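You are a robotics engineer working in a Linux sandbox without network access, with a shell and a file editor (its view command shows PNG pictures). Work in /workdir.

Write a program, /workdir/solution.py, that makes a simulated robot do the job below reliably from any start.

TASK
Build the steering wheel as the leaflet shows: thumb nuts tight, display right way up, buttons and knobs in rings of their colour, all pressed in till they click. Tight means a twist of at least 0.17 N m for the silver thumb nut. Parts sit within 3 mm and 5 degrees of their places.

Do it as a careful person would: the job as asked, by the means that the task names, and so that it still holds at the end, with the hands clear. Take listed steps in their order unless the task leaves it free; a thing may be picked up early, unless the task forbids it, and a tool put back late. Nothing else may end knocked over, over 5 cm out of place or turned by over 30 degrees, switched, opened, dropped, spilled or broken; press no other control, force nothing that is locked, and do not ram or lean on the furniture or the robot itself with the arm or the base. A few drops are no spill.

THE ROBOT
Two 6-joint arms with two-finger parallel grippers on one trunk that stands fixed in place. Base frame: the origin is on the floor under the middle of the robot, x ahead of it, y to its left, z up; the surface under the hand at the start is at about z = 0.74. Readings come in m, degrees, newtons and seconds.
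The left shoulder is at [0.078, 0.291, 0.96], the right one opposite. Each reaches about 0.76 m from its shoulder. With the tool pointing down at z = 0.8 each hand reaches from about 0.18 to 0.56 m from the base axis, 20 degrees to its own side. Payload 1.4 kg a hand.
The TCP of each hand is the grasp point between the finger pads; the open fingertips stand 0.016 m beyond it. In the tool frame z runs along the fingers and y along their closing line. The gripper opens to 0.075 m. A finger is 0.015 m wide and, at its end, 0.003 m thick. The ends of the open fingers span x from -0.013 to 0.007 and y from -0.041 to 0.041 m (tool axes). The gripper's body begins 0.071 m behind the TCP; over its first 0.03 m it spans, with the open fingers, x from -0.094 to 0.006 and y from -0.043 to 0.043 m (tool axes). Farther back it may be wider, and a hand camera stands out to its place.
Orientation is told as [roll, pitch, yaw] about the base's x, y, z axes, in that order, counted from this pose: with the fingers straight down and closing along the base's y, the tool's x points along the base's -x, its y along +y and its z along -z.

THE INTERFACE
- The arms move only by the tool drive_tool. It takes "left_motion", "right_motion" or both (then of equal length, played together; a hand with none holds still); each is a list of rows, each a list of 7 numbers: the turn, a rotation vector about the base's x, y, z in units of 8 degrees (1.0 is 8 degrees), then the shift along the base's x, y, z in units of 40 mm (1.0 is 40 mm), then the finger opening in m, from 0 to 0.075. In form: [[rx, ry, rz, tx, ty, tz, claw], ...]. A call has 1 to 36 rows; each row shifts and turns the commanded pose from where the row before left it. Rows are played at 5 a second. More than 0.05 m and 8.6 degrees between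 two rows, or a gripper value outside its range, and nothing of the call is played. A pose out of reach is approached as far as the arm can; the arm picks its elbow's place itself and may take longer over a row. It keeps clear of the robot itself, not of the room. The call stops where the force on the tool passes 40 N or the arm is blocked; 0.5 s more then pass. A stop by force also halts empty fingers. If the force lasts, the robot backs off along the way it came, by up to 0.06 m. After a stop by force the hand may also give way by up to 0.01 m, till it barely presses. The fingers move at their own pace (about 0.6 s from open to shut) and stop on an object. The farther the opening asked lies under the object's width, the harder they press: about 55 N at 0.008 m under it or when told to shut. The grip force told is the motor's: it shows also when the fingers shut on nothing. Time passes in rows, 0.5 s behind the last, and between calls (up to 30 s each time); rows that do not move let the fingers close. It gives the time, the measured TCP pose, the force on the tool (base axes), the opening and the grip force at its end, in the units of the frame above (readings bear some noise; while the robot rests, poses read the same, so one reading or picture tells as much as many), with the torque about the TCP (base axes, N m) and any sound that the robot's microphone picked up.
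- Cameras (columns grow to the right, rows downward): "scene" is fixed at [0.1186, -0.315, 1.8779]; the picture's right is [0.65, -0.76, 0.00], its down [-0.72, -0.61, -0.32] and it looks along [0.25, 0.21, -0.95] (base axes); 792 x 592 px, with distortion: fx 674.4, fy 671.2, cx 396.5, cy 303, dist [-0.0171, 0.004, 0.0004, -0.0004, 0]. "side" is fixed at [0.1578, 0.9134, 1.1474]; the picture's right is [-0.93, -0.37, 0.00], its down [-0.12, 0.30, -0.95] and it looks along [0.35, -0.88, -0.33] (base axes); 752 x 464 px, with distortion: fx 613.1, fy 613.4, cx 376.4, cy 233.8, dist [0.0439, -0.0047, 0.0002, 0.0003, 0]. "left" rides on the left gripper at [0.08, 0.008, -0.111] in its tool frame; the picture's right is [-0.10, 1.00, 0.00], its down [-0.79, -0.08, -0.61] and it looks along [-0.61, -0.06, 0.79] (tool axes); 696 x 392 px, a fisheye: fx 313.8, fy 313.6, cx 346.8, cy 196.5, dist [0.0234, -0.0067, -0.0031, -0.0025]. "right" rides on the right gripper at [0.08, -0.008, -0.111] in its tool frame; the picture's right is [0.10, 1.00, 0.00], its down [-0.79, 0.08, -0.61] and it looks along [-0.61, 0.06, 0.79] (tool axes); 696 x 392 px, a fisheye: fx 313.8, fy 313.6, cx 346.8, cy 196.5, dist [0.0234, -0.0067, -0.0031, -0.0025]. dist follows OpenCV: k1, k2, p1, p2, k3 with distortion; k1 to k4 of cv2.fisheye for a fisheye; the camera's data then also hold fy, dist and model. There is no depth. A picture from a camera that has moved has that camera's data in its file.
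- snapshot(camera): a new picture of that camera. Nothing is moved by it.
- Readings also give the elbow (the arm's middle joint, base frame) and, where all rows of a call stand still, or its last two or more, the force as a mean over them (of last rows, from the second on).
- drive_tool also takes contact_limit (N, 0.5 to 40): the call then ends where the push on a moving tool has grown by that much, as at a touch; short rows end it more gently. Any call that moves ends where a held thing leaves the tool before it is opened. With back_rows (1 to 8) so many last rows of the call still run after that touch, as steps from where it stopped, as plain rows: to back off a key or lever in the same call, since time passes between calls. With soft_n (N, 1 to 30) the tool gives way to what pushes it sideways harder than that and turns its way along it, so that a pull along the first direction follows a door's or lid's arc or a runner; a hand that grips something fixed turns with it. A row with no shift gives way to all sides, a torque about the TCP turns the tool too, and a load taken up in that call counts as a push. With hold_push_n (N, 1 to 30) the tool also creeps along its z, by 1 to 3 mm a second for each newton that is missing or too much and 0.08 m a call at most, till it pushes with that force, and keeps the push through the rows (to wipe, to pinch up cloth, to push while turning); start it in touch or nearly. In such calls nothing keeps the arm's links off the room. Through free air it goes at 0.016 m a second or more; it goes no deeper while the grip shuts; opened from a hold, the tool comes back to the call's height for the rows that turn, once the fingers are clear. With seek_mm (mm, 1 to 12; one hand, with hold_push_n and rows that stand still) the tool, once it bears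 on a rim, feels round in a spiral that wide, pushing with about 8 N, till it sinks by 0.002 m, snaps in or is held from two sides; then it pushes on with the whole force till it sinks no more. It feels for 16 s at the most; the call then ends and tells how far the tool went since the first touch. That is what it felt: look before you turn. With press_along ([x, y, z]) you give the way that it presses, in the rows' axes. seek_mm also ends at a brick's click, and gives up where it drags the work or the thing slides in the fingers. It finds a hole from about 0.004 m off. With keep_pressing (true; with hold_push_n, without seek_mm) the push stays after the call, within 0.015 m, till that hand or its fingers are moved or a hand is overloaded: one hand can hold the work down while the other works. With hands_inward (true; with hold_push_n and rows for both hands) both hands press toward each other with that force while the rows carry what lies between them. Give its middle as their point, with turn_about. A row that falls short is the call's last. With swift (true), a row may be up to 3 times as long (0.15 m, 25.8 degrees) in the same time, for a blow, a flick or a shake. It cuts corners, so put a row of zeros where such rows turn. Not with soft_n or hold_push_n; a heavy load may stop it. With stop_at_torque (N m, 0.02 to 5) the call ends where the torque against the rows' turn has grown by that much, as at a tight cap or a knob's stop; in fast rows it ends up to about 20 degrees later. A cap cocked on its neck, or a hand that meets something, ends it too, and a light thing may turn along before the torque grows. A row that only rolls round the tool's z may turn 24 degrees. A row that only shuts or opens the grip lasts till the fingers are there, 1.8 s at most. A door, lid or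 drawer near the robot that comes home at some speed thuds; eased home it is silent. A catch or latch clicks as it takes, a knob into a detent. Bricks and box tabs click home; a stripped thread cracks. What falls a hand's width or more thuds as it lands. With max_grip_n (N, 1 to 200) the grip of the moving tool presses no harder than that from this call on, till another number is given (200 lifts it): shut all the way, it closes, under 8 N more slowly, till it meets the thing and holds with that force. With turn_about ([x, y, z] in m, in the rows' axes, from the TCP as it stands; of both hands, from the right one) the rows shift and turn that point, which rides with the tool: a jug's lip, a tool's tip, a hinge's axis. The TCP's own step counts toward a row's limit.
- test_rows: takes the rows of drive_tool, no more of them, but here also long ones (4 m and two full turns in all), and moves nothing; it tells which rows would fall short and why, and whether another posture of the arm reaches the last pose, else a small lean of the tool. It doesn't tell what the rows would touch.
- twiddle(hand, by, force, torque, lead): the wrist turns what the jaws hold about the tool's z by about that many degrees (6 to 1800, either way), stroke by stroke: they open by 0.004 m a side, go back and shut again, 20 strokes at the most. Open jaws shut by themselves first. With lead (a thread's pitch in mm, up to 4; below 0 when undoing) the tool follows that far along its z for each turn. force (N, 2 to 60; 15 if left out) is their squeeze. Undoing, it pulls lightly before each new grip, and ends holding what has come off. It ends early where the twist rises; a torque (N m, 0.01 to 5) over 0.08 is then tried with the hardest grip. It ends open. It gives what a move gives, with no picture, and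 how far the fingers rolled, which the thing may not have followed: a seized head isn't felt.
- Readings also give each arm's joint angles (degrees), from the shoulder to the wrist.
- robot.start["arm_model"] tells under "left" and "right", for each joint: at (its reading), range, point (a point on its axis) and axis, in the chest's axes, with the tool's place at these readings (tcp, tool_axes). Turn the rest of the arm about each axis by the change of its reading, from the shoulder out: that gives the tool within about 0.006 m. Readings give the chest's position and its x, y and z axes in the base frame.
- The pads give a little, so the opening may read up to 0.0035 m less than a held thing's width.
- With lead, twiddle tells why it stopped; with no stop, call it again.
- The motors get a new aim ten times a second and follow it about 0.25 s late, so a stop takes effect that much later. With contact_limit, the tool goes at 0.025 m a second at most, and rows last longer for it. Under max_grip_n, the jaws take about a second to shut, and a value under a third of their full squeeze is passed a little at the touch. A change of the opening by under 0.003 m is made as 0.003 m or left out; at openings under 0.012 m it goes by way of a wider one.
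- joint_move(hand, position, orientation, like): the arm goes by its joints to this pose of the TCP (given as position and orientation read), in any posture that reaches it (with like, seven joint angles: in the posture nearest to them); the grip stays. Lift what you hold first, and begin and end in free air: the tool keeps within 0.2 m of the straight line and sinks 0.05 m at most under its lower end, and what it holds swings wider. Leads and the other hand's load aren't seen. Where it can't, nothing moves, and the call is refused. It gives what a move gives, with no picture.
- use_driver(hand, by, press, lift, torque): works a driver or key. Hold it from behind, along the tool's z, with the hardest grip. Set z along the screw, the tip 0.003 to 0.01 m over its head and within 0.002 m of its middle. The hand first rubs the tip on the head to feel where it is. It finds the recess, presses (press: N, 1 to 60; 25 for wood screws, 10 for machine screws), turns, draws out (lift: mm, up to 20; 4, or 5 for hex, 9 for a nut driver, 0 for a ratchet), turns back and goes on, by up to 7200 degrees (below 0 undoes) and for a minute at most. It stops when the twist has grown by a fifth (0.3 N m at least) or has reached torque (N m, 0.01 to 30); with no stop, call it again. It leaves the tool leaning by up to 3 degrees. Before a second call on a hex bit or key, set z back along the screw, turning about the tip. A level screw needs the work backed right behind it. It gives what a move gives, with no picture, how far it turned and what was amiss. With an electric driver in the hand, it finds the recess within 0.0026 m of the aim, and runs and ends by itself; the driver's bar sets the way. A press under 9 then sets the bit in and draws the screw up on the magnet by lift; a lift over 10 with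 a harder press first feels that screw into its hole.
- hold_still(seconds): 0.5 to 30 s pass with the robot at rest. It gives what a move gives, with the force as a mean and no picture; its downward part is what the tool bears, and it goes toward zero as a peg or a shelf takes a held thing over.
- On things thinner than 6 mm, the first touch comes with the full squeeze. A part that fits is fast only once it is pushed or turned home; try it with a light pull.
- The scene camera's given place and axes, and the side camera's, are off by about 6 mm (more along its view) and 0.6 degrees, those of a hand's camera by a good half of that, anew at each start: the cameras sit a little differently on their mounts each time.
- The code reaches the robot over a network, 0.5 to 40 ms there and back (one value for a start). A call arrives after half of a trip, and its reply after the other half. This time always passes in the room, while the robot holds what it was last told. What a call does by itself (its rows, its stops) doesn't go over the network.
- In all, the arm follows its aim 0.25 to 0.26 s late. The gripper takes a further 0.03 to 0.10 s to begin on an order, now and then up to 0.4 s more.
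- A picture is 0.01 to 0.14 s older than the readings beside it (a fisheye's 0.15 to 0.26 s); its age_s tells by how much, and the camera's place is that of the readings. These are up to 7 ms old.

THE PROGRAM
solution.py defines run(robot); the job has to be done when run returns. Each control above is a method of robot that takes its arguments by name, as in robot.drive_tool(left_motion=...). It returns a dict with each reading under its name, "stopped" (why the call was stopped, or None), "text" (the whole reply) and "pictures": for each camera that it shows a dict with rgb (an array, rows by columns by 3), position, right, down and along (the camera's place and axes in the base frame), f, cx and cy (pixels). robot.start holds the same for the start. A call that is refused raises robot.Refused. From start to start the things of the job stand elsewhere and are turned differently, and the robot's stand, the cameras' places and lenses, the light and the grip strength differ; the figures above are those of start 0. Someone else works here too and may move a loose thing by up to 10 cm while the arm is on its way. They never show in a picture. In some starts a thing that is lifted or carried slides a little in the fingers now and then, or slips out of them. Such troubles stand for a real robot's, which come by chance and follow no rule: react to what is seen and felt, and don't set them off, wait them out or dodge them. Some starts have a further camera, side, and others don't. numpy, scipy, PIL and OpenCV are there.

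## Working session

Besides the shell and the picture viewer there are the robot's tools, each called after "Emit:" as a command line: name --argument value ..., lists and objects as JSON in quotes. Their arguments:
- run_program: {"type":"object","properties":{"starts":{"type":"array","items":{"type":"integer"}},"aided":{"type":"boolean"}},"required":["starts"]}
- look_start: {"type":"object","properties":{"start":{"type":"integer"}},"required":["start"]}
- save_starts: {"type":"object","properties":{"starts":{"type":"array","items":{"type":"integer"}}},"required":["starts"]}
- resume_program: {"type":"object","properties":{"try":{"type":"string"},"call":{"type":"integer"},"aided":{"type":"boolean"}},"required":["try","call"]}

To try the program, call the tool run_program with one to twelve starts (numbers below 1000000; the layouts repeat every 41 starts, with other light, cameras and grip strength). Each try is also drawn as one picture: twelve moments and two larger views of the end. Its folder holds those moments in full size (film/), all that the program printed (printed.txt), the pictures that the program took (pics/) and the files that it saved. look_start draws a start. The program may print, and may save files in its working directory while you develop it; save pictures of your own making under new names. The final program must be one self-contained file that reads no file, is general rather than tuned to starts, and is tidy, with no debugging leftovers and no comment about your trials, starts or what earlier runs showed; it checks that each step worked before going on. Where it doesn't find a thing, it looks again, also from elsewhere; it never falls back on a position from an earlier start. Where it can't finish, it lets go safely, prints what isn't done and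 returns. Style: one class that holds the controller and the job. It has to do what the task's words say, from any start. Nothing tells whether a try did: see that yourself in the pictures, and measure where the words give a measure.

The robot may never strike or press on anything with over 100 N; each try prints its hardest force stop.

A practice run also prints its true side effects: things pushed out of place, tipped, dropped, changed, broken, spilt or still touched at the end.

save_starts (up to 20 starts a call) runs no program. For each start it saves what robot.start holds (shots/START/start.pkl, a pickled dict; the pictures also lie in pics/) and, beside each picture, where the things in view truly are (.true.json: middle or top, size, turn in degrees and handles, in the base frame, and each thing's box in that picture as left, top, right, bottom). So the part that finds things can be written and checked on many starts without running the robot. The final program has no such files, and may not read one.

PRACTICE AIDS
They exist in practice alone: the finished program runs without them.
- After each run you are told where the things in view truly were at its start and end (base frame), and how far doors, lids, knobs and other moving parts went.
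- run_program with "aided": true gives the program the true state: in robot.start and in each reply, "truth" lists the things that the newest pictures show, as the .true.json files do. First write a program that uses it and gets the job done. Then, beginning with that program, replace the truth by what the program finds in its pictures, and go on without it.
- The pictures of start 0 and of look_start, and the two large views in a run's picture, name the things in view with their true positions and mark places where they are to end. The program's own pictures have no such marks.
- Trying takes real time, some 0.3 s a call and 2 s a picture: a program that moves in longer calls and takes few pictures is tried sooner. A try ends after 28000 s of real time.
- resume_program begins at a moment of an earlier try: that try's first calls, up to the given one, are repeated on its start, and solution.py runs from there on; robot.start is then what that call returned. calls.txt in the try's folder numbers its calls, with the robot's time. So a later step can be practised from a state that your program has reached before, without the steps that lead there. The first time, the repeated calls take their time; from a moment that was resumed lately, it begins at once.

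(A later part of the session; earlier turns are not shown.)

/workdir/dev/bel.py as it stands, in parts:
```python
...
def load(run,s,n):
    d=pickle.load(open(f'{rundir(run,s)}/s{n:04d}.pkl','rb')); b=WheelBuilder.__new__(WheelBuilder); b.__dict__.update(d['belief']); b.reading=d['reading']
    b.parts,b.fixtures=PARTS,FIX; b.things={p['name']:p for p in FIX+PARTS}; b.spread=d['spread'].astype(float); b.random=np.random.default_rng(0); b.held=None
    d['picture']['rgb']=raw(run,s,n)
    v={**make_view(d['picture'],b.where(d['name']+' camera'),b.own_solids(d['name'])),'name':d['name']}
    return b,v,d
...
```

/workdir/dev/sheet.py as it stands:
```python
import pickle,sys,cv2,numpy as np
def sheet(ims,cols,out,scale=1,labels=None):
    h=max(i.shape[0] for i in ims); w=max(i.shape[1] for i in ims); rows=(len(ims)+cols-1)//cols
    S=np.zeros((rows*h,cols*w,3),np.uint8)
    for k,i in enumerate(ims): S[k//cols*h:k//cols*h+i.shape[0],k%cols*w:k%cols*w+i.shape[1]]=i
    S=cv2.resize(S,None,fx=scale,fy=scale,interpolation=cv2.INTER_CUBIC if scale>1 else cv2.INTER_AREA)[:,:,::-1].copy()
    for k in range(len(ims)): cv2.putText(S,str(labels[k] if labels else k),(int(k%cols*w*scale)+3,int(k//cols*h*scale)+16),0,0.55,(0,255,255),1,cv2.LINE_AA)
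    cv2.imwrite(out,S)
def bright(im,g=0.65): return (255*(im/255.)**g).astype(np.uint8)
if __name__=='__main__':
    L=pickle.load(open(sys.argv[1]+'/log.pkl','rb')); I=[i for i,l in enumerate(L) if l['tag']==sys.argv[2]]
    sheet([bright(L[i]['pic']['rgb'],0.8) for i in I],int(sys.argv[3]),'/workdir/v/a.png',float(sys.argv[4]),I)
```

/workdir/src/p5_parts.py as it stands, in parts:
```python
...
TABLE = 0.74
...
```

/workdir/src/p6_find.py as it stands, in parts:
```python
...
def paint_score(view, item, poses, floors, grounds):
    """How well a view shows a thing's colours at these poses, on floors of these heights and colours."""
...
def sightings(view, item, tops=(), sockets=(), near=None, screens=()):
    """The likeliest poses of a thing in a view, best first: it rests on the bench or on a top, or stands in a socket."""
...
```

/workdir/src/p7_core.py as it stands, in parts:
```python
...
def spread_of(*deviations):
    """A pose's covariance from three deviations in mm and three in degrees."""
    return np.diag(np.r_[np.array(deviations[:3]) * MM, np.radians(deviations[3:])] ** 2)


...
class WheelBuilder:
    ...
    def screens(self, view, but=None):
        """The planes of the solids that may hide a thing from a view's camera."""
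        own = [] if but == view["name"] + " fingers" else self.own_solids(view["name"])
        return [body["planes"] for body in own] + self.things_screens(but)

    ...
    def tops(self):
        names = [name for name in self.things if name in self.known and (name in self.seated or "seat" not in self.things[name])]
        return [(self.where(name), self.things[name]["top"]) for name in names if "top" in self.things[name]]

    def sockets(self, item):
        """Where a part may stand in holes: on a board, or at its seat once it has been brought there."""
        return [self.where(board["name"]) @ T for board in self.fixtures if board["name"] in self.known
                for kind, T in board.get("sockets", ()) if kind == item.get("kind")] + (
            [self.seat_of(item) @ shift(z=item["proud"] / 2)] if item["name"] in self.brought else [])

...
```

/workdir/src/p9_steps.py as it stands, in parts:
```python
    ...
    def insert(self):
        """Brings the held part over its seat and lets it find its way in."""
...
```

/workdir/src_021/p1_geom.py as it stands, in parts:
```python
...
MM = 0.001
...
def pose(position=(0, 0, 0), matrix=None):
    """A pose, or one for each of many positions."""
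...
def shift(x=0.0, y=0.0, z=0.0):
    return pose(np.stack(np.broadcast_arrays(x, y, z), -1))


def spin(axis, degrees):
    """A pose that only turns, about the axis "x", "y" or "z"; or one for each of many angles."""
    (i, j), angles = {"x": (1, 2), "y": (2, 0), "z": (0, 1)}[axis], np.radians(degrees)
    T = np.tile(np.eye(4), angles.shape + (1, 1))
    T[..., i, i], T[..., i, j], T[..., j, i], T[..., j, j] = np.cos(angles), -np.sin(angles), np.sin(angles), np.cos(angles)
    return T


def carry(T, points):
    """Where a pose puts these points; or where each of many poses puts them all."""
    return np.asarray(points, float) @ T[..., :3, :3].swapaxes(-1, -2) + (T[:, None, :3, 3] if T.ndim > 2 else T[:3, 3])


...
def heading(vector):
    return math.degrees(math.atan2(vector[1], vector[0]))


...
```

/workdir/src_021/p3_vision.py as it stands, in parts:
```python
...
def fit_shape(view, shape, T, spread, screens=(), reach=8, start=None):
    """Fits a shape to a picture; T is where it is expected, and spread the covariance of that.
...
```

```bash
cd /workdir && cat src/p3_vision.py src/p4_arm.py; cat dev/gq.py; cat dev/hook.py
```

```text
# ---------------------------------------------------------------- pictures

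def to_pixels(picture, points):
    """Pixels of points that are given in the camera's frame."""
    x, y, z = np.moveaxis(np.asarray(points, float), -1, 0)
    k = picture.get("dist", np.zeros(5))
    if picture.get("model") == "fisheye":
        radius = np.hypot(x, y) + 1e-12
        angle = np.minimum(np.arctan2(radius, z), 1.45)
        a2 = angle * angle
        scale = angle * (1 + a2 * (k[0] + a2 * (k[1] + a2 * (k[2] + a2 * k[3])))) / radius
        u, v = x * scale, y * scale
    else:
        a, b = x / np.maximum(z, 1e-3), y / np.maximum(z, 1e-3)
        r2 = np.minimum(a * a + b * b, 2.0)
        scale = 1 + r2 * (k[0] + r2 * (k[1] + r2 * k[4]))
        u = a * scale + 2 * k[2] * a * b + k[3] * (r2 + 2 * a * a)
        v = b * scale + k[2] * (r2 + 2 * b * b) + 2 * k[3] * a * b
    return np.stack([picture["f"] * u + picture["cx"], picture.get("fy", picture["f"]) * v + picture["cy"]], -1)


def told_camera(picture):
    return pose(picture["position"], np.array([picture["right"], picture["down"], picture["along"]], float).T)


def in_picture(picture, pixels, border=3):
    rows, columns = picture["rgb"].shape[:2]
    u, v = pixels[..., 0], pixels[..., 1]
    inside = (u > border) & (v > border) & (u < columns - 1 - border) & (v < rows - 1 - border)
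    if picture.get("model") == "fisheye":
        inside &= np.hypot(u - picture["cx"], v - picture["cy"]) < 0.485 * columns - border
    return inside


def sample(image, pixels):
    flat = pixels.reshape(pixels.shape[0], -1, 2).astype(np.float32)
    values = cv2.remap(image, flat[..., 0], flat[..., 1], cv2.INTER_LINEAR, borderMode=cv2.BORDER_REPLICATE)
    return values.reshape(pixels.shape[:-1] + image.shape[2:])


def along_loop(loop, spacing):
    """Evenly spaced points on a closed polygon, and their directions."""
    edges = np.roll(loop, -1, axis=0) - loop
    lengths = np.linalg.norm(edges, axis=1)
    ends = np.cumsum(lengths)
    count = max(int(ends[-1] / spacing), 8)
    run = (np.arange(count) + 0.5) * ends[-1] / count
    which = np.searchsorted(ends, run)
    directions = edges[which] / lengths[which, None]
    return loop[which] + directions * (run - ends[which] + lengths[which])[:, None], directions


def hidden(eye, points, planes, margin):
    """Which points lie behind the convex solid with these planes, grown by margin."""
    room = margin - planes[:, :3] @ eye - planes[:, 3]
    slope = (points - eye) @ planes[:, :3].T
    with np.errstate(divide="ignore", invalid="ignore"):
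        crossing = room / slope
    enter = np.where(slope < 0, crossing, 0.0).max(1)
    leave = np.where(slope >= 0, crossing, np.inf).min(1)
    distance = np.linalg.norm(points - eye, axis=1)
    return (enter < leave) & (enter < 1 - 2.5 * max(margin, 0) / distance)


def visible_edges(shape, eye):
    """Points on the edges of a shape that an eye (in its frame) sees: place, direction and contrast."""
    found = []
    for feature in shape:
        kind, corners = feature["kind"], feature["points"]
        if feature["contrast"] is None:
            continue
        spacing = np.linalg.norm(corners.mean(0) - eye) * feature["spacing"]
        if kind == "solid":
            look = unit(corners.mean(0) - eye)
            across = unit(np.cross(look, np.eye(3)[np.argmin(abs(look))]))
            rays = corners - eye
            flat = np.stack([rays @ across, rays @ np.cross(across, look)], 1) / np.maximum(rays @ look, 1e-3)[:, None]
            points, directions = along_loop(corners[ConvexHull(flat).vertices], spacing)
        else:
            points, directions = along_loop(corners, spacing)
            if np.cross(corners, np.roll(corners, -1, axis=0)).sum(0) @ (eye - corners.mean(0)) < 0:
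                continue
            if kind == "wall":
                facing = np.einsum("ij,ij->i", np.cross(directions, UP), eye - points) > 0
                points = points - np.outer(facing * feature["depth"], UP)
        keep = np.ones(len(points), bool)
        for other in shape:
            if other["kind"] == "solid" and other is not feature:
                keep &= ~hidden(eye, points, other["planes"], -0.4 * MM)
        found.append((points[keep], directions[keep], np.broadcast_to(feature["contrast"], (keep.sum(), 2, 3))))
    if not found:
        return np.zeros((0, 3)), np.zeros((0, 3)), np.zeros((0, 2, 3))
    return tuple(np.concatenate(column) for column in zip(*found))


def edge_table(view, shape, T, screens, reach):
    """Searches across each visible edge of a shape at pose T for steps of the expected contrast.

    Gives how each edge point moves across its edge with the pose and with a swelling of all outlines
    (pixels), and the offsets and weights of the steps that were found.
    """
    picture, to_camera = view["picture"], inverse(view["camera"])
    eye = view["camera"][:3, 3]
    points, directions, contrast = visible_edges(shape, carry(inverse(T), eye))
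    points, directions = carry(T, points), directions @ T[:3, :3].T
    pixels = to_pixels(picture, carry(to_camera, points))
    keep = in_picture(picture, pixels, 4)
    for planes in screens:
        keep &= ~hidden(eye, points, planes, 1.2 * MM)
    points, directions, contrast, pixels = points[keep], directions[keep], contrast[keep], pixels[keep]
    if len(points) < 6:
        return None
    rate = np.stack([to_pixels(picture, carry(to_camera, points + 1e-5 * axis)) - pixels for axis in np.eye(3)], 2) / 1e-5
    tangent = unit(np.einsum("ijk,ik->ij", rate, directions))
    outward = np.stack([-tangent[:, 1], tangent[:, 0]], 1)
    push = np.einsum("ij,ijk->ik", outward, rate)
    jacobian = np.column_stack([push, np.cross(points - T[:3, 3], push), np.ones(len(points))])
    run = np.arange(-reach - 2, reach + 3)
    spots = pixels[:, None] + run[None, :, None] * outward[:, None]
    colours = sum(sample(view["image"], spots + side * tangent[:, None]) for side in (-1.2, 0, 1.2)) / 3
    steepness = np.linalg.norm(colours[:, 2:] - colours[:, :-2], axis=2)
    before, here, after = steepness[:, :-2], steepness[:, 1:-1], steepness[:, 2:]
    peak = (here > before) & (here >= after) & in_picture(picture, spots[:, 2:-2], 2)
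    offsets = run[2:-2] + np.clip(0.5 * (before - after) / np.minimum(before - 2 * here + after, -1e-9), -0.5, 0.5)
    logs = np.log(colours + 0.04)
    strength = np.einsum("ijk,ilk->ijl", logs[:, :-4] - logs[:, 4:], contrast).max(2)
    weights = peak * np.clip(1.4 * strength - 0.4, 0, 1)
    return {"jacobian": jacobian, "offsets": offsets, "weights": weights, "points": points,
            "pixels": pixels, "outward": outward, "keep": keep}


def settle_edges(table, prior, lag, widths):
    """The pose step that lays the edges on their likeliest steps, in ever narrower windows."""
    jacobian, step = table["jacobian"], np.zeros(7)
    swelling = np.diag([0, 0, 0, 0, 0, 0, 1.0])
    for width in widths:
        misses = table["offsets"] - (jacobian @ step)[:, None]
        belief = table["weights"] * np.exp(-0.5 * (misses / width) ** 2)
        total = belief.sum(1)
        trust = total / (total + 0.15)
        aims = (belief * table["offsets"]).sum(1) / (total + 1e-9)
        weight = trust / max(width, 1.0) ** 2
        information = jacobian.T @ (jacobian * weight[:, None]) + swelling
        step = np.linalg.solve(information + np.pad(prior, (0, 1)), jacobian.T @ (weight * aims) + np.r_[prior @ lag, 0])
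    information = information[:6, :6] - np.outer(information[:6, 6], information[6, :6]) / information[6, 6]
    return step[:6], information, trust


def fit_shape(view, shape, T, spread, screens=(), reach=8, start=None):
    """Fits a shape to a picture; T is where it is expected, and spread the covariance of that.

    Gives the pose, what the picture tells of it, and the share of the edge points that were found.
    """
    prior = inverse(spread)
    fitted = T if start is None else start
    for span in (reach, max(reach // 2, 3), 3):
        table = edge_table(view, shape, fitted, screens, span)
        if table is None:
            return {"pose": T, "information": np.zeros((6, 6)), "share": 0.0, "count": 0}
        widths = np.geomspace(max(span / 2.5, 0.8), 0.8, 6)
        step, information, trust = settle_edges(table, prior, step_between(fitted, T), widths)
        fitted = nudge(fitted, step)
    return {"pose": fitted, "information": information, "share": float(trust.mean() / 0.85), "count": len(trust)}


def make_view(picture, camera, solids=()):
    """A picture with its camera's pose, and a mask of the pixels that these solids leave open."""
    image = np.asarray(picture["rgb"], np.float32) / 255
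    mask = in_picture(picture, np.stack(np.indices(image.shape[:2])[::-1], -1)).astype(np.float32)
    for body in solids:
        corners = carry(inverse(camera), body["points"])
        points = np.linspace(corners[:, None], corners[None], 6).reshape(-1, 3)
        if (points[:, 2] > 0.02).any():
            pixels = to_pixels(picture, points[points[:, 2] > 0.02])
            cv2.fillConvexPoly(mask, cv2.convexHull(np.clip(pixels, -5000, 5000).round().astype(np.int32)), 0)
    return {"picture": picture, "camera": camera, "open": mask, "image": cv2.GaussianBlur(image, (0, 0), 0.6)}


# ---------------------------------------------------------------- the arms

TOOL_DOWN = np.diag([-1.0, 1.0, -1.0, 1.0])
UPPER_ARM, FOREARM, FOREARM_BEND = 0.264, math.hypot(0.245, 0.06), math.atan2(0.06, 0.245)
LINKS = ((shift(), "z"), (shift(0.02), "y"), (shift(z=UPPER_ARM), "y"), (shift(0.245, 0, 0.06), "y"), (shift(0.074), "z"), (shift(), "x"))
WRIST_TO_TOOL = pose((0.1663, 0, -0.044), [[0, 0, 1], [0, 1, 0], [-1, 0, 0]])
LOWEST_ANGLES = np.radians([-100, -80, -58, -84, -80, -114])
HIGHEST_ANGLES = np.radians([100, 110, 62, 84, 80, 114])
GIVE = 1 / np.array([290.0, 290.0, 190.0, 25.0, 25.0, 25.0])  # radians for each N m
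PAD = np.array([0.0, 0.0, 9 * MM])
FINGER_TIPS = np.array([(x, y, z) for x, z in ((7, 15), (4.5, 16), (-6, 13.3), (-17.4, 0.3)) for y in (3, -3)]) * MM
WIDE_OPEN, SPARE = 0.075, 0.013


def side_of(hand):
    return 1.0 if hand == "left" else -1.0


def other(hand):
    return HANDS[hand == "left"]


def shoulder_of(hand):
    return np.array([0.06, 0.3 * side_of(hand), 0.96])


def tool_pose(position, yaw, pitch, roll=0.0):
    """A tool that points down; with a positive pitch its fingers lean away from its camera, and roll tilts their closing line."""
    return pose(position) @ spin("z", yaw) @ spin("x", roll) @ spin("y", -pitch) @ TOOL_DOWN


def arm_pose(hand, angles):
    """The tool's pose at these joint angles, and a point and the direction of each joint's axis."""
    T, axes = pose(shoulder_of(hand)), []
    for (link, axis), angle in zip(LINKS, np.degrees(angles).T):
        T = T @ link @ spin(axis, angle)
        axes.append((T[..., :3, 3], T[..., :3, "xyz".index(axis)]))
    return T @ WRIST_TO_TOOL, axes


def arm_angles(hand, poses):
    """The joint angles for one tool pose or many; beyond its reach the arm is stretched."""
    wrist = poses @ inverse(WRIST_TO_TOOL)
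    x, y, z = np.moveaxis(wrist[..., :3, 3] - shoulder_of(hand), -1, 0)
    swing = np.arctan2(y, x)
    cos, sin = np.cos(swing)[..., None], np.sin(swing)[..., None]
    out = cos * wrist[..., 0, :3] + sin * wrist[..., 1, :3]
    across = cos * wrist[..., 1, :3] - sin * wrist[..., 0, :3]
    up = wrist[..., 2, :3]
    lean, dip = np.arcsin(np.clip(across[..., 0], -1, 1)), np.arctan2(-up[..., 0], out[..., 0])
    roll = np.arctan2(-across[..., 2], across[..., 1])
    far, high = np.hypot(x, y) - 0.02 - 0.074 * np.cos(dip), z + 0.074 * np.sin(dip)
    bend = np.arccos(np.clip((far ** 2 + high ** 2 - UPPER_ARM ** 2 - FOREARM ** 2) / (2 * UPPER_ARM * FOREARM), -1, 1))
    lift = np.arctan2(far, high) - np.arctan2(FOREARM * np.sin(bend), UPPER_ARM + FOREARM * np.cos(bend))
    elbow = bend + FOREARM_BEND - math.pi / 2
    return np.stack([swing, lift, elbow, dip - lift - elbow, lean, roll], -1)


def joint_room(angles):
    """Degrees to the nearest limit of a joint."""
    return np.degrees(np.minimum(angles - LOWEST_ANGLES, HIGHEST_ANGLES - angles).min(-1))


def told_tool(reply, hand):
    matrix = Rotation.from_euler("xyz", reply[hand + "_orientation"], degrees=True).as_matrix()
    return pose(reply[hand + "_position"], matrix) @ TOOL_DOWN


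def finger_edges(opening):
    """The outlines of the fingers as their own camera sees them."""
    outline = np.array([(7, 22.1, -48), (7, 18, -38), (7, 11.2, -22), (7, 6.7, -10), (7, 4.65, 3), (7, 2.8, 13), (7, 1.2, 14.7),
                        (4.5, 0, 15.5), (-5.8, 0, 13), (-17.4, 0.1, 0), (-36.1, 1.4, -20)]) * MM + (0, opening / 2, 0)
    return [{"kind": "mark", "points": points, "contrast": (-0.7, -0.7, 0), "spacing": 0.008}
            for points in (outline, outline[::-1] * (1, -1, 1))]


def gripper_solids(opening):
    finger = np.array([(7, 0, 16), (-4, 0, 16), (7, 2.5, 16), (-4, 2.5, 16), (7, 0, -62), (7, 28, -62), (-75, 0, -62), (-75, 26, -62)])
    finger = finger + (0, opening / 2 / MM, 0)
    return [solid(finger), solid(finger * (1, -1, 1)), prism(rectangle(-94, 12, -70, 70), -90, -56)]


def link_solids(axes):
    """The upper arm, the forearm and the wrist, from the joints' axes."""
    joints = [axes[index][0] / MM for index in (1, 2, 3, 4)]
    return [solid(np.concatenate([ball(50, 0)[::3] / MM + end for end in ends])) for ends in zip(joints, joints[1:])]


def gripper_points(opening):
    """Points on the fingers, and points on the gripper's body, its camera and the wrist."""
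    half = opening / 2 / MM
    sections = ((15, 2, 3), (13, -6, 3), (7, -11, 4), (0, -17, 5), (-10, -26, 7), (-22, -38, 11), (-38, -58, 18), (-55, -90, 28))
    fingers = [(x, side * (half + y), z) for z, back, thick in sections for side in (1, -1)
               for x, y in ((7, 0), (7, thick), ((7 + back) / 2, thick), (back, 0), (back, thick / 2))]
    body = [(x, y, z) for x in (-94, -40, 12) for y in (-45, -15, 15, 45) for z in (-62, -88)] + [(-94, 0, -105), (-115, 0, -165)]
    body += [(x, y, z) for x, y in circle(-44, 0, 32, 8) for z in (-115, -155, -200)]
    body += [(x, y, z) for x in (70, 103) for y in (-22, 0, 22) for z in (-104, -137)] + [(15, 0, -120), (45, 0, -120)]
    return np.array(fingers) * MM, np.array(body) * MM


def opening_for(poses, widths, spare=SPARE):
    """How far to open for these holds; less at a slant, where the lower finger needs the room."""
    return np.minimum(widths + spare * (1 - 0.8 * abs(poses[..., 2, 1])), WIDE_OPEN)


def touching(leans):
    """These leans of the tool, shifted so that its shut fingers touch the origin from above."""
    tips = carry(leans, FINGER_TIPS)
    weights = np.exp(-tips[..., 2:] / MM)
    return pose(-(tips * weights).sum(1) / weights.sum(1)) @ leans


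def box_around(points, yaw=0.0, faces=()):
    """The planes of an eight-sided column up to the top of these points, cut by further faces."""
    angles = np.radians(yaw + 45 * np.arange(8))
    normals = np.array([*np.stack([np.cos(angles), np.sin(angles), np.zeros(8)], 1), UP, *faces])
    return {"planes": np.column_stack([normals, -(points @ normals.T).max(0)]), "middle": points.mean(0),
            "size": np.linalg.norm(points - points.mean(0), axis=1).max()}


def clearance(poses, points, boxes, enough=0.05):
    """For each of many poses, how far these points that ride on it stay off the boxes."""
    gaps = np.full(len(poses), enough)
    extent = np.linalg.norm(points, axis=1).max()
    for box in boxes:
        near = np.linalg.norm(poses[:, :3, 3] - box["middle"], axis=1) < box["size"] + extent + enough
        planes = (box["planes"] @ poses[near]).astype(np.float32)
        heights = planes[..., :3] @ points.T.astype(np.float32) + planes[..., 3:]
        gaps[near] = np.minimum(gaps[near], heights.max(1).min(1))
    return gaps


def gap_to_spikes(poses, opening, spikes):
    """For each of many tool poses, how far the fingers' roots, the gripper's body and its camera stay off these points."""
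    points, roots = carry(inverse(poses), spikes)[:, :, None] / MM, opening / 2 / MM + 18
    low, high = np.array([[(-60, -roots, -62), (5, roots, -42)], [(-94, -45, -88), (12, 45, -62)], [(-74, -30, -200), (-14, 30, -88)],
                          [(-14, -10, -128), (70, 10, -112)], [(70, -22, -137), (103, 22, -104)]]).swapaxes(0, 1)
    return np.maximum(low - points, points - high).max(3).min((1, 2)) * MM


def lowest(poses, points):
    return (poses[:, 2, :3] @ points.T).min(1) + poses[:, 2, 3]


ROBOT_BOXES = [box_around(at_height(rectangle(-0.2, 0.16, -0.45, 0.45), 0.862)), box_around(at_height(circle(0, 0, 0.06), 1.6))]
ROBOT_BOXES += [box_around(at_height(circle(*shoulder_of(hand)[:2], 0.075), 1.03)) for hand in HANDS]
import sys,re
sys.path.insert(0,'dev')
from bel import *
for a in sys.argv[2:]:
    s,g,xy,ns=a.split(':'); name={'l':'left grip','r':'right grip'}[g]
    for n in ns.split(','):
        b,v,D=load(sys.argv[1],s,int(n)); b.brought=set(); b.known=set(b.known)-{name}; p=np.r_[np.array(xy.split(','),float)*MM,.75]
        C=sorted(b.candidates(v,b.things[name],(p,.13)),key=lambda o:-o['score']); seen=[]; out=[]
        for o in C:
            c=carry(o['pose'],middle_of(o['item']))*1e3; key=(o['rest'],round(heading(o['pose'][:3,0])/90)*(o['rest'] in(1,2)),round(c[0]/40),round(c[1]/40))
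            if key not in seen: seen.append(key); out.append(f"r{o['rest']} {o['score']:.2f}(p{o['paint']:.2f} e{o['share']:.2f}) {c[0]:.0f},{c[1]:.0f} y{heading(o['pose'][:3,0]):.0f}")
        print(s,n,' | '.join(out[:3]))
# ---- practice hooks
import pickle, time as _time, traceback
np.set_printoptions(precision=1, suppress=True, linewidth=220)
U6 = np.array([1e3, 1e3, 1e3, 57.3, 57.3, 57.3])
_W = WheelBuilder
_state = dict(calls=0, truth=None, time=0.0, fails={})
_log = open('log.txt', 'w')
STATE, MAXFAIL, STOP_AFTER, PICS = None, 4, None, True
def say(*a): print(f"[{_state['calls']}]", *a, file=_log, flush=True)
NAMES = {'paddle bar': ('shift paddle bar', (0, -.4, 2)), 'spacer': ('wheel spacer', (0, -8, 7)), 'wheel plate': ('steering wheel plate', (0, 11, 2)), 'clamp plate': ('clamp plate', (0, -8, 4)), 'display': ('dash display', (0, 0, 4))}
for _c in BUTTONS: NAMES[_c + ' button'] = (_c + ' push button', (0, 0, .5))
for _c in KNOBS: NAMES[_c + ' knob'] = (_c + ' rotary knob', (0, 0, 3))
for _i in range(3): NAMES[f'thumb nut {_i + 1}'] = ('silver thumb nut', (0, 0, 6.3))
def show(T): return np.r_[T[:3, 3] * 1e3, heading(T[:3, 0]), math.degrees(math.acos(min(T[2, 2], 1)))]
def showtool(T): return np.r_[T[:3, 3] * 1e3, wrap(heading(T[:3, 1]) - 90), math.degrees(math.atan2(-T[2, 0], -T[2, 2])), math.degrees(math.asin(T[2, 1]))]
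def true_of(b, name, T=None):
    if name not in NAMES or not _state['truth'] or name not in b.value: return ''
    T = b.where(name) if T is None else T
    n, c = NAMES[name]; P = carry(T, np.array(c) * MM); L = [t for t in _state['truth'] if t['name'] == n]
    if not L: return ''
    t = min(L, key=lambda t: np.linalg.norm(P - t['centre']))
    return f"| true {(np.array(t['centre']) * 1e3).round().astype(int)} y{t['yaw']:.0f} t{t['tilt']} bel-true {(P - t['centre']) * 1e3} y{heading(T[:3, 0]):.0f} t{show(T)[4]:.0f}"
def _short(s):
    for a, c in (('the force on the tool changed by as much as was asked', 'TOUCH'), ("; the commanded pose now lies on the row's line, as far along as the tool got", ''), ('; the commanded pose is now the measured one', ''), ('stopped in ', ''), (' (right hand)', ''), (' (left hand)', '')): s = s.replace(a, c)
    return s
class _Spy:
    def __init__(s, robot): s._r = robot; s.start = robot.start; s.Refused = robot.Refused; _state['truth'] = robot.start.get('truth')
    def __getattr__(s, name):
        f = getattr(s._r, name)
        def call(**kw):
            try: r = f(**kw)
            finally: _state['calls'] += 1
            if r.get('truth'): _state['truth'] = r['truth']
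            _state['time'] = r.get('time', _state['time'])
            extra = {k.replace('the left tool ', '').replace('the right tool ', '')[:24]: v for k, v in r.items() if 'joints allow' not in k and k not in ('taken', 'stops so far', 'text', 'pictures', 'truth', 'stopped', 'time', 'chest position', 'chest axes') and not k.startswith(('left_', 'right_', 'left joints', 'right joints', 'taken', 'stopped in'))}
            if name == 'drive_tool':
                h = 'left' if 'left_motion' in kw else 'right'; o = {k: v for k, v in kw.items() if 'motion' not in k and k != 'press_along'}
                say(f"    d {h[0]} n{len(kw[h + '_motion'])} t{r['time']:.0f}", showtool(_state['b'].truly(h, r)).round().astype(int), 'e%.0f' % r.get(h + '_joint angles', [0] * 4)[3], o or '', 'F', np.array(r.get(h + '_mean force', r[h + '_contact_force'])), 'tz', r[h + '_torque'][2], 'w%.1f g%.0f' % (r[h + '_grip_width'] * 1e3, r[h + '_gripper_force']), 'HEARD ' + str(extra.pop('heard')) if 'heard' in extra else '', _short(r.get('stopped') or ''), extra or '')
            elif 'heard' in r: say('    HEARD in', name, r['heard'])
            return r
        return call
_init = _W.__init__
def _init2(self, robot): _state['b'] = self; _init(self, _Spy(robot))
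_W.truly = lambda b, h, r: arm_pose(h, arm_angles(h, told_tool(r, h)) + b.joint_error(h))[0]
_W.__init__ = _init2
_KEYS = ('value', 'carrier', 'slot', 'angles', 'opening', 'told_mount', 'known', 'seated', 'blocks', 'false_places')
_snap = _W.snap
def _snap2(self, camera):
    v = _snap(self, camera); v['n'] = _state['calls']
    if PICS:
        v['draw'] = cv2.resize((255 * (v['picture']['rgb'] / 255.) ** .75).astype(np.uint8), None, fx=2, fy=2, interpolation=cv2.INTER_CUBIC)
        cv2.imwrite(f"o{v['n']:04d}.jpg", v['draw'][:, :, ::-1], [cv2.IMWRITE_JPEG_QUALITY, 80])
        pickle.dump(dict(picture={k: x for k, x in v['picture'].items() if k != 'rgb'}, name=camera, belief={k: getattr(self, k) for k in _KEYS}, spread=self.spread.astype(np.float32),
                     reading={k: x for k, x in self.reading.items() if k not in ('pictures', 'text', 'truth')}, truth=_state['truth']), open(f"s{v['n']:04d}.pkl", 'wb'))
    return v
_W.snap = _snap2
def _dots(b, view, name, shape, T, good):
    if not PICS: return
    view['camera'] = b.where(view['name'] + ' camera')
    t = edge_table(view, shape or b.things[name]['shape'], T, b.screens(view, name), 3)
    if t is not None:
        ok = (t['weights'] * np.exp(-.5 * (t['offsets'] / .8) ** 2)).sum(1) > .2
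        for p, o in zip(t['pixels'], ok): cv2.circle(view['draw'], tuple(np.round(((p + .5) * 2 - .5) * 8).astype(int)), 7, ((0, 255, 0) if good else (255, 255, 0)) if o else (255, 0, 255), -1, cv2.LINE_AA, 3)
        cv2.imwrite(f"o{view['n']:04d}.jpg", view['draw'][:, :, ::-1], [cv2.IMWRITE_JPEG_QUALITY, 80])
_observe = _W.observe
def _observe2(self, view, name, *a, **k):
    box, used = [], []; m, ac = self.measure, self.accept
    self.measure = lambda *a, **k: box.append(m(*a, **k)) or box[-1]
    self.accept = lambda f: (used.append(f), ac(f))
    try: good = _observe(self, view, name, *a, **k)
    finally: del self.measure, self.accept
    f = used[-1] if used else box[0]
    _dots(self, view, name, k.get('shape'), self.where(name), good)
    held = self.held and self.held['part']['name'] == name
    say(f"   see {view['name'][0]} {name} {'ok' if good else 'NO'}{' WIDE' if f is not box[0] else ''}", '/'.join('%.2f' % x['merit'] for x in box), f"n{f['count']}", f['step'] * U6, 'sd', np.sqrt(np.diag(f['doubt'])) * U6, true_of(self, name))
    return good
_W.observe = _observe2
_note = _W.note
def _note2(self, view, s):
    _note(self, view, s); n = s['item']['name']; _dots(self, view, n, None, self.where(n), True)
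    say(f"   spot {view['name'][0]} {n} {s['score']:.2f} p{s['paint']:.2f} e{s['share']:.2f} r{s['rest']}", show(self.where(n)).round().astype(int), true_of(self, n))
_W.note = _note2
def _trace(fn, text=None, after=None):
    f = getattr(_W, fn)
    def g(self, *a, **k):
        if text: say(' ', fn, text(self, *a, **k))
        try: r = f(self, *a, **k)
        except Trouble as e:
            if not hasattr(e, 'said'): e.said = 1; say('TROUBLE in', fn, e)
            raise
        if after: say(' ', fn, '->', after(self, r, *a, **k))
        return r
    setattr(_W, fn, g)
_trace('plan', after=lambda b, w, p, *a, **k: w and f"{w['hand']} cost {w['cost']:.2f} tool {showtool(b.resting(p) @ w['poses']).round().astype(int)} rel pitch {math.degrees(math.acos(-w['poses'][2, 2])):.0f} w{w['widths'] * 1e3:.1f} " + ('seat' if w['straight'] else 'relay' if 'lying' in w else 'ROUGH %.0f %.0f' % tuple(np.degrees(np.arcsin(w['poses'][[0, 2], 1])))))
_trace('plan_load', after=lambda b, w, a: f"sq{b.held.get('square')} w{b.held['width'] * 1e3:.1f} " + ('seat' if w is None else f"place {show(w).round().astype(int)} tool {showtool(b.load_at(w)).round().astype(int)}"))
_trace('plan_drag', after=lambda b, r, p: f"{r[0]} tool {showtool(r[1]).round().astype(int)} move {r[2] * 1e3} from {show(b.resting(p)).round().astype(int)} to {show(r[3]).round().astype(int)}")
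_trace('search', lambda b, items: [i['name'] for i in items][:4], lambda b, r, items: ['missing'] + [i['name'] for i in items if i['name'] not in b.known])
_trace('height_over_seat', after=lambda b, r: '%.1f' % (r * 1e3))
_trace('look_at_work', after=lambda b, r, h: (step_between(b.seat_of(b.held['part']), b.where(b.held['part']['name']))[:3] * 1e3, 'tilt %.1f' % show(b.where(b.held['part']['name']))[4]))
_trace('seen_at_seat', after=lambda b, r, h, p: (None if r is None else r * U6, true_of(b, p['name'], b.seat_of(p))))
_trace('plan_strokes', after=lambda b, r, p: (r[0], 'pitch %.0f' % showtool(r[1])[4], round(r[2]), round(r[3])))
for _fn in ('pick', 'locate', 'confirm', 'advance', 'approach', 'inspect', 'insert', 'seat', 'tighten', 'travel', 'drive'): _trace(_fn)
for _fn in ('recover', 'lay_down', 'release', 'press_home', 'drag', 'distrust', 'press', 'set_down', 'check_over'):
    if hasattr(_W, _fn): _trace(_fn, lambda *a, **k: '')
_work = _W.work_on
def _work2(self, part, aside=False):
    n = part['name']
    if n in self.done: return True
    if STOP_AFTER and STOP_AFTER in self.done: raise Trouble('enough')
    if _state['fails'].get(n, 0) >= MAXFAIL:
        if part['kind'] == 'plate': raise Trouble('gave up on ' + n)
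        say('GIVE UP', n); print('GIVE UP', n); self.done.append(n); return True
    d = {k: v for k, v in self.__dict__.items() if k not in ('robot', 'parts', 'fixtures', 'things') and not callable(v)}
    d['reading'] = {k: v for k, v in self.reading.items() if k not in ('pictures', 'truth')}; d['calls'] = _state['calls']
    if not self.held: pickle.dump(d, open(f"c{_state['calls']:04d}.pkl", 'wb'))
    say('====', n, 'aside' * aside, 't%.0f' % _state['time'])
    ok = _work(self, part, aside)
    if not ok: _state['fails'][n] = _state['fails'].get(n, 0) + 1
    return ok
_W.work_on = _work2
_over = _W.check_over
def _over2(self):
    gone = [n for n in self.done if _state['fails'].get(n, 0) >= MAXFAIL]; self.done = [n for n in self.done if n not in gone]; _over(self); self.done += gone
_W.check_over = _over2
_hemmed = _W.is_hemmed_in
_W.is_hemmed_in = lambda self, part: not self.seated and _hemmed(self, part)
def restore(robot):
    import base64, zlib
    d = pickle.loads(zlib.decompress(base64.b64decode(STATE))); _state['calls'] = d.pop('calls')
    b = WheelBuilder.__new__(WheelBuilder); b.__dict__.update(d); b.robot = _Spy(robot); _state['b'] = b
    b.fixtures, b.parts = make_fixtures(), make_parts(); b.things = {i['name']: i for i in b.fixtures + b.parts}; b.survey = lambda: None
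    return b
def run(robot):
    try: (restore(robot) if STATE else WheelBuilder(robot)).run()
    except Exception: say(traceback.format_exc()); raise
    say('END t%.0f' % _state['time'])
```

```bash
cd /workdir && cat dev/bel.py; ls runs | tail -5; cat dev/gr.py; ls dev shots | head -150 | tr '\n' ' '
```

```text
from core import *
import os,functools
PARTS=make_parts(); FIX=make_fixtures()
@functools.lru_cache(None)
def picmap(d):
    a=sorted(int(os.path.basename(f)[1:5]) for f in glob.glob(d+'/s[0-9]*.pkl'))
    b=sorted((int(os.path.basename(f).split('_')[0]),f) for f in glob.glob(d+'/pics/*.png') if not os.path.basename(f).startswith('000_'))
    return dict(zip(a,[f for _,f in b[len(b)-len(a):]]))
def rundir(run,s): return glob.glob(f'/workdir/runs/*{run}_start{s}')[0]
def raw(run,s,n): return cv2.imread(picmap(rundir(run,s))[n])[:,:,::-1].copy()
def load(run,s,n):
    d=pickle.load(open(f'{rundir(run,s)}/s{n:04d}.pkl','rb')); b=WheelBuilder.__new__(WheelBuilder); b.__dict__.update(d['belief']); b.reading=d['reading']
    b.parts,b.fixtures=PARTS,FIX; b.things={p['name']:p for p in FIX+PARTS}; b.spread=d['spread'].astype(float); b.random=np.random.default_rng(0); b.held=None
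    d['picture']['rgb']=raw(run,s,n)
    v={**make_view(d['picture'],b.where(d['name']+' camera'),b.own_solids(d['name'])),'name':d['name']}
    return b,v,d
def rect(v,T,x0,x1,y0,y1,k=3):
    X,Y=np.meshgrid(np.arange(x0,x1,1/k),np.arange(y1,y0,-1/k))
    P=carry(T,np.stack([X,Y,0*X],-1)*MM); px=to_pixels(v['picture'],carry(inverse(v['camera']),P))
    return cv2.remap(v['picture']['rgb'],px[...,0].astype(np.float32),px[...,1].astype(np.float32),cv2.INTER_CUBIC)
def grid(im,x0,x1,y0,y1,k=3,step=20):
    im=im.copy()
    for x in range(int(np.ceil(x0/step))*step,x1,step): cv2.line(im,(int((x-x0)*k),0),(int((x-x0)*k),8),(255,255,0)); cv2.putText(im,str(x),(int((x-x0)*k)-10,20),0,.35,(255,255,0))
    for y in range(int(np.ceil(y0/step))*step,y1,step): cv2.line(im,(0,int((y1-y)*k)),(8,int((y1-y)*k)),(255,255,0)); cv2.putText(im,str(y),(10,int((y1-y)*k)+4),0,.35,(255,255,0))
    return im
def save(ims,cols=3):
    h=max(i.shape[0] for i in ims); w=max(i.shape[1] for i in ims); ims=[np.pad(i,((0,h-i.shape[0]),(0,w-i.shape[1]),(0,0))) for i in ims]; cols=min(cols,len(ims))
    ims+=[0*ims[0]]*(-len(ims)%cols); cv2.imwrite('/workdir/v/a.png',np.vstack([np.hstack(ims[i:i+cols]) for i in range(0,len(ims),cols)])[:,:,::-1])
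def crop(im,x0,y0,x1,y1,z,g=.6): return cv2.resize((255*(im[y0:y1,x0:x1]/255.)**g).astype(np.uint8),None,fx=z,fy=z,interpolation=cv2.INTER_CUBIC)
021_start67
021_start68
021_start80
021_start81
022_start0
import sys,re
sys.path.insert(0,'dev')
from bel import *
ims=[]
for a in sys.argv[2:]:
    s,g,xy,ns=a.split(':'); name={'l':'left grip','r':'right grip'}[g]
    for n in ns.split(','):
        b,v,D=load(sys.argv[1],s,int(n)); b.known=set(b.known)-{name}; x,y,yaw=map(float,xy.split(',')); it=b.things[name]; F=[]
        for roll in range(-180,180,15):
            T=shift(x*MM,y*MM,TABLE+.014)@spin('z',yaw)@spin('x',roll)@pose(-it['core']); T0=T
            for reach in (24,10,5): f=fit_shape(v,it['shape'],T,spread_of(10,10,1,3,3,6),b.screens(v,name),reach); T=f['pose']
            F.append((f['share'],f['count'],np.degrees(np.arctan2(T[2,1],T[2,2])),T))
        F.sort(key=lambda f:-f[0]); print(s,n,[(round(f[0],2),f[1],round(f[2])) for f in F[:6]])
        T=F[0][3]; k=3.4; im=(255*(v['picture']['rgb']/255.)**.6).astype(np.uint8); c=to_pixels(v['picture'],carry(inverse(v['camera']),carry(T,it['core']))).round()
        im=cv2.resize(cv2.getRectSubPix(im,(141,111),tuple(map(float,c))),None,fx=3,fy=3,interpolation=cv2.INTER_CUBIC)
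        for p in edge_table(v,it['shape'],T,[],3)['pixels']: cv2.circle(im,tuple(np.round((p-c+(70.5,55.5))*3-.5).astype(int)),1,(255,0,0),-1)
        cv2.putText(im,f'{s}:{n} roll {F[0][2]:.0f}',(4,14),0,.5,(255,255,0)); ims.append(im)
ims+=[0*ims[0]]*(-len(ims)%3)
cv2.imwrite('v/a.png',np.vstack([np.hstack(ims[i:i+3]) for i in range(0,len(ims),3)])[:,:,::-1])
dev: L M __pycache__ aid.py aid2.py bel.py cal.pkl cal1.py cal2.py cam.py cf.py ck.py core.py d1.py d2.py d3.py e1.py e2.py e3.py e4.py e5.py e6.py e7.py e8.py e9.py ed.py ex.py g1.py g2.py g3.py g4.py g5.py g6.py g7.py g8.py gq.py gr.py gripviews.pkl gv.py hook.py ins.py ins2.py ins3.py ins4.pkl ins4.py ins5.py ins6.py j1.py j3.py jig.pkl jig3.pkl jigs.pkl kin.py kin0.py lb.py lf.py lg.py lj.py lj2.py lj3.py ls.py lw.py lw2.py m2.py mont.py p1.py p2.py p3.py p4.py p5.py p6.py p7.py p8.py q1.py q2.py r1.py s2.py sc.py sc2.py sc3.py sheet.py smoke.py st.py t1.py t2.py t3.py t4.py t5.py tab.py wheel.pkl worlds x1.py x1f.py z1.py  shots: 0 1 10 11 12 13 14 15 16 17 18 19 2 20 21 22 23 24 25 26 27 28 29 3 30 31 32 33 34 35 36 37 38 39 4 40 41 42 43 44 5 6 7 8 82 83 9 
```

```bash
cd /workdir && cat dev/core.py; grep -n "grip" runs/021_start68/log.txt | grep spot | cut -c1-110 | head; cat > dev/g9.py <<'E'
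import sys
sys.path.insert(0,'dev')
from bel import *
s,g,xy,ns=sys.argv[2].split(':'); name={'l':'left grip','r':'right grip'}[g]; x,y,yaw=map(float,xy.split(','))
for n in ns.split(','):
    b,v,D=load(sys.argv[1],s,int(n)); b.brought=set(); b.known=set(b.known)-{name}; it=b.things[name]
    T=shift(x*MM,y*MM,TABLE+.014)@spin('z',yaw)@spin('x',90)@pose(-it['core'])
    for reach in (24,10,5): f=fit_shape(v,it['shape'],T,spread_of(10,10,1,3,3,6),b.screens(v,name),reach); T=f['pose']
    print(n,f['share'],carry(T,it['core'])*1e3, 'paint',paint_score(v,it,T[None],np.array([TABLE]),np.array(['bench'])))
    S=sightings(v,it,b.tops(),b.sockets(it),(np.r_[x*MM,y*MM,.75],.13))
    print([(o['rest'],round(o['paint'],2),(carry(o['pose'],it['core'])*1e3).round().astype(int).tolist(),round(heading(o['pose'][:3,0]))) for o in S[:14]])
E
```

```text
import pickle,sys
import glob
exec(compile(''.join(open(f).read() for f in sorted(glob.glob('/workdir/src/p*.py'))),'src','exec'))
from sheet import sheet,bright
DOWN=np.diag([-1.,1.,-1.])
def read(r,h): return pose(r[h+'_position'],Rotation.from_euler('xyz',r[h+'_orientation'],degrees=True).as_matrix()@DOWN)
def gripper(w,g=0.0):
    S=[]
    for s in (1,-1):
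        h=w*500
        P=[(7,0,16),(-4,0,16),(7,2.5,16),(-4,2.5,16),(7,0,-62),(7,30,-62),(-75,0,-62),(-75,28,-62)]
        S.append(solid([(x,s*(y+h),z) for x,y,z in P]))
    S.append(prism(rectangle(-94,12,-70,70),-90,-56))
    return S
def hview(l,camera=None):
    p=l['pic']; C=told_camera(p); U,_,V=np.linalg.svd(C[:3,:3]); C[:3,:3]=U@V
    if l['cam'] not in HANDS: return make_view(p,C)
    T=read(l['read'],l['cam'])
    if camera is not None: T=camera@inverse(C)@T; C=camera
    return make_view(p,C,screens_of(gripper(l['read'][l['cam']+'_grip_width']),T))
def draw(view,shape,T,screens=(),k=2,im=None,crop=False):
    if im is None: im=cv2.resize(bright(view['picture']['rgb'],.8),None,fx=k,fy=k,interpolation=cv2.INTER_CUBIC)
    t=edge_table(view,shape,T,screens,3)
    if t is None: return im
    ok=(t['weights']*np.exp(-.5*(t['offsets']/.8)**2)).sum(1)>.2
    for p,o in zip(t['pixels'],ok): cv2.circle(im,tuple(np.round(((p+.5)*k-.5)*8).astype(int)),8,(0,255,0) if o else (255,0,255),-1,cv2.LINE_AA,3)
    if crop:
        c=(t['pixels'].min(0)+t['pixels'].max(0))/2*k; im=cv2.getRectSubPix(im,(crop,crop),tuple(map(float,c)))
    return im
def cov(*s): 
    s=np.array(s,float); return np.diag(np.r_[s[:3]*MM,np.radians(s[3:])]**2)
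def learn(build,par,free,obs,iters=4,spread=None,verbose=True,wide=0):
    """obs: list of [view, T_expected, T_fit]; joint refinement of the dimensions"""
    for it in range(iters):
        shape=build(par); alt=[build({**par,k:par[k]+1e-4}) for k in free]
        H=np.eye(len(free))*0.05; g=np.zeros(len(free)); rs=[]
        for o in obs:
            view,T0,T=o[:3]; sp=spread if len(o)<4 else o[3]
            w=max(1.0,(wide or 1.8)*(1-it/max(iters-3,1)))
            t=edge_table(view,shape,T,(),int(2.5*w+2))
            if t is None: continue
            T=o[2]=nudge(T,settle_edges(t,np.linalg.inv(sp),step_between(T,T0),[w]*4)[0])
            t=edge_table(view,shape,T,(),int(2.5*w+2))
            if t is None: continue
            b=t['weights']*np.exp(-.5*(t['offsets']/w)**2); tot=b.sum(1); tr=tot/(tot+.15); r=(b*t['offsets']).sum(1)/(tot+1e-9)
            eye=carry(inverse(T),view['camera'][:3,3]); P0=visible_edges(shape,eye)[0]; Jp=np.zeros((len(r),len(free)))
            for j,a in enumerate(alt):
                P1=visible_edges(a,eye)[0]
                if P1.shape!=P0.shape: continue
                d=(P1-P0)[t['keep']]@T[:3,:3].T/1e-4; d[np.linalg.norm(d,axis=1)>0.02]=0
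                Jp[:,j]=(d*t['jacobian'][:,:3]).sum(1)
            J=t['jacobian']; pri=np.linalg.inv(sp); A=J.T@(J*tr[:,None])+np.pad(pri,(0,1))+np.diag([0]*6+[10.]); B=J.T@(Jp*tr[:,None]); ga=J.T@(tr*r)+np.r_[pri@step_between(T,T0),0]
            H+=Jp.T@(Jp*tr[:,None])-B.T@np.linalg.solve(A,B); g+=Jp.T@(tr*r)-B.T@np.linalg.solve(A,ga); rs.append((np.sqrt((tr*r*r).sum()/tr.sum()),tr.mean()/.85))
        d=np.linalg.solve(H,g)
        for k,x in zip(free,d): par[k]+=x
    if verbose:
        print('rms,share',np.round(np.mean(rs,0),3),'min share',np.round(np.min(rs,0)[1],2)); sd=np.sqrt(np.diag(np.linalg.inv(H)))
        print(' '.join(f'{k}={par[k]:.2f}({s:.2f})' for k,s in zip(free,sd)))
    return par
12:[3]    spot s left grip 1.03 p1.03 e1.02 r-1 [ 497 -198  752    4    0] 
15:[3]    spot s right grip 0.83 p0.85 e0.95 r0 [ 274 -215  748 -146    0] 
1429:[958]    spot r left grip 1.17 p1.17 e1.02 r-1 [ 503 -193  752    6    0] 
1459:[978]    spot l left grip 0.79 p0.81 e0.95 r0 [366 -76 748  80   0] 
1505:[1006]    spot r right grip 0.76 p0.85 e0.79 r0 [ 254 -186  748 -143    0] 
1511:[1011]    spot l right grip 0.59 p0.73 e0.62 r0 [202 -92 748 -89   0] 
1516:[1015]    spot l right grip 0.57 p0.65 e0.76 r1 [ 280 -175  748 -143   42] 
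1527:[1021]    spot r right grip 0.73 p0.82 e0.77 r0 [ 254 -185  748 -143    0] 
1533:[1026]    spot l right grip 0.61 p0.67 e0.80 r1 [ 264 -191  748 -143   42] 
1546:[1034]    spot r right grip 0.71 p0.84 e0.70 r0 [ 253 -186  748   37    0] 
```

```bash
cd /workdir && python dev/g9.py 021 68:r:256,-184,-143:1006,1008,1015,1021
```

```text
1006 0.9155832831730382 [ 255.64313887 -182.15209385  752.63015316] paint [0.82494619]
[(np.int64(0), np.float64(0.85), [259, -184, 757], -140), (np.int64(0), np.float64(0.85), [259, -184, 757], 40), (np.int64(1), np.float64(0.83), [258, -182, 754], -135), (np.int64(1), np.float64(0.8), [258, -183, 754], 39), (np.int64(2), np.float64(0.69), [268, -176, 754], 40), (np.int64(2), np.float64(0.64), [268, -176, 754], -140), (np.int64(3), np.float64(0.6), [258, -179, 749], 42), (np.int64(3), np.float64(0.6), [258, -179, 749], -138), (np.int64(1), np.float64(0.59), [269, -172, 754], 47), (np.int64(1), np.float64(0.58), [274, -165, 754], -132), (np.int64(0), np.float64(0.56), [273, -167, 757], 49), (np.int64(0), np.float64(0.56), [273, -167, 757], -131), (np.int64(1), np.float64(0.45), [202, -278, 754], 98), (np.int64(2), np.float64(0.43), [196, -274, 754], 71)]
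1008 0.8238893900411457 [ 254.84168838 -182.75007398  752.89097914] paint [0.72938886]
[(np.int64(0), np.float64(0.71), [252, -183, 757], 36), (np.int64(0), np.float64(0.71), [252, -183, 757], -144), (np.int64(1), np.float64(0.69), [259, -184, 754], 34), (np.int64(1), np.float64(0.68), [253, -183, 754], -144), (np.int64(0), np.float64(0.66), [263, -175, 757], 39), (np.int64(0), np.float64(0.66), [263, -175, 757], -141), (np.int64(1), np.float64(0.59), [271, -171, 754], -143), (np.int64(2), np.float64(0.54), [273, -171, 754], 40), (np.int64(2), np.float64(0.54), [273, -171, 754], -150), (np.int64(3), np.float64(0.5), [262, -179, 749], -146), (np.int64(3), np.float64(0.5), [262, -179, 749], 34), (np.int64(0), np.float64(0.49), [237, -191, 757], -152), (np.int64(0), np.float64(0.49), [237, -191, 757], 28), (np.int64(1), np.float64(0.49), [241, -191, 754], 26)]
1015 0.9946488958344348 [ 258.61792795 -191.29537762  753.81208258] paint [0.67925655]
[(np.int64(0), np.float64(0.75), [258, -189, 757], 41), (np.int64(0), np.float64(0.75), [258, -189, 757], -139), (np.int64(1), np.float64(0.71), [260, -192, 754], 39), (np.int64(1), np.float64(0.69), [259, -192, 754], -141), (np.int64(2), np.float64(0.56), [270, -181, 754], 37), (np.int64(2), np.float64(0.55), [270, -181, 754], -144), (np.int64(3), np.float64(0.47), [261, -199, 749], -140), (np.int64(3), np.float64(0.47), [261, -199, 749], 40), (np.int64(0), np.float64(0.47), [302, -174, 757], 166), (np.int64(0), np.float64(0.47), [302, -174, 757], -14), (np.int64(3), np.float64(0.41), [289, -169, 749], 39), (np.int64(3), np.float64(0.41), [289, -169, 749], -141), (np.int64(1), np.float64(0.37), [275, -176, 754], 9), (np.int64(1), np.float64(0.35), [289, -175, 754], 168)]
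1021 0.9473885518364171 [ 254.85187654 -182.2154893   752.56097776] paint [0.84018842]
[(np.int64(1), np.float64(0.82), [256, -184, 754], -137), (np.int64(0), np.float64(0.82), [255, -184, 757], -142), (np.int64(0), np.float64(0.82), [255, -184, 757], 38), (np.int64(1), np.float64(0.8), [255, -183, 754], 37), (np.int64(2), np.float64(0.62), [271, -172, 754], 39), (np.int64(3), np.float64(0.59), [258, -178, 749], 40), (np.int64(3), np.float64(0.59), [258, -178, 749], -140), (np.int64(2), np.float64(0.53), [271, -172, 754], -146), (np.int64(1), np.float64(0.47), [204, -115, 754], -109), (np.int64(1), np.float64(0.45), [278, -172, 754], 22), (np.int64(0), np.float64(0.45), [276, -161, 757], 60), (np.int64(0), np.float64(0.45), [276, -161, 757], -120), (np.int64(1), np.float64(0.43), [202, -109, 754], 70), (np.int64(0), np.float64(0.41), [202, -124, 757], -99)]
```

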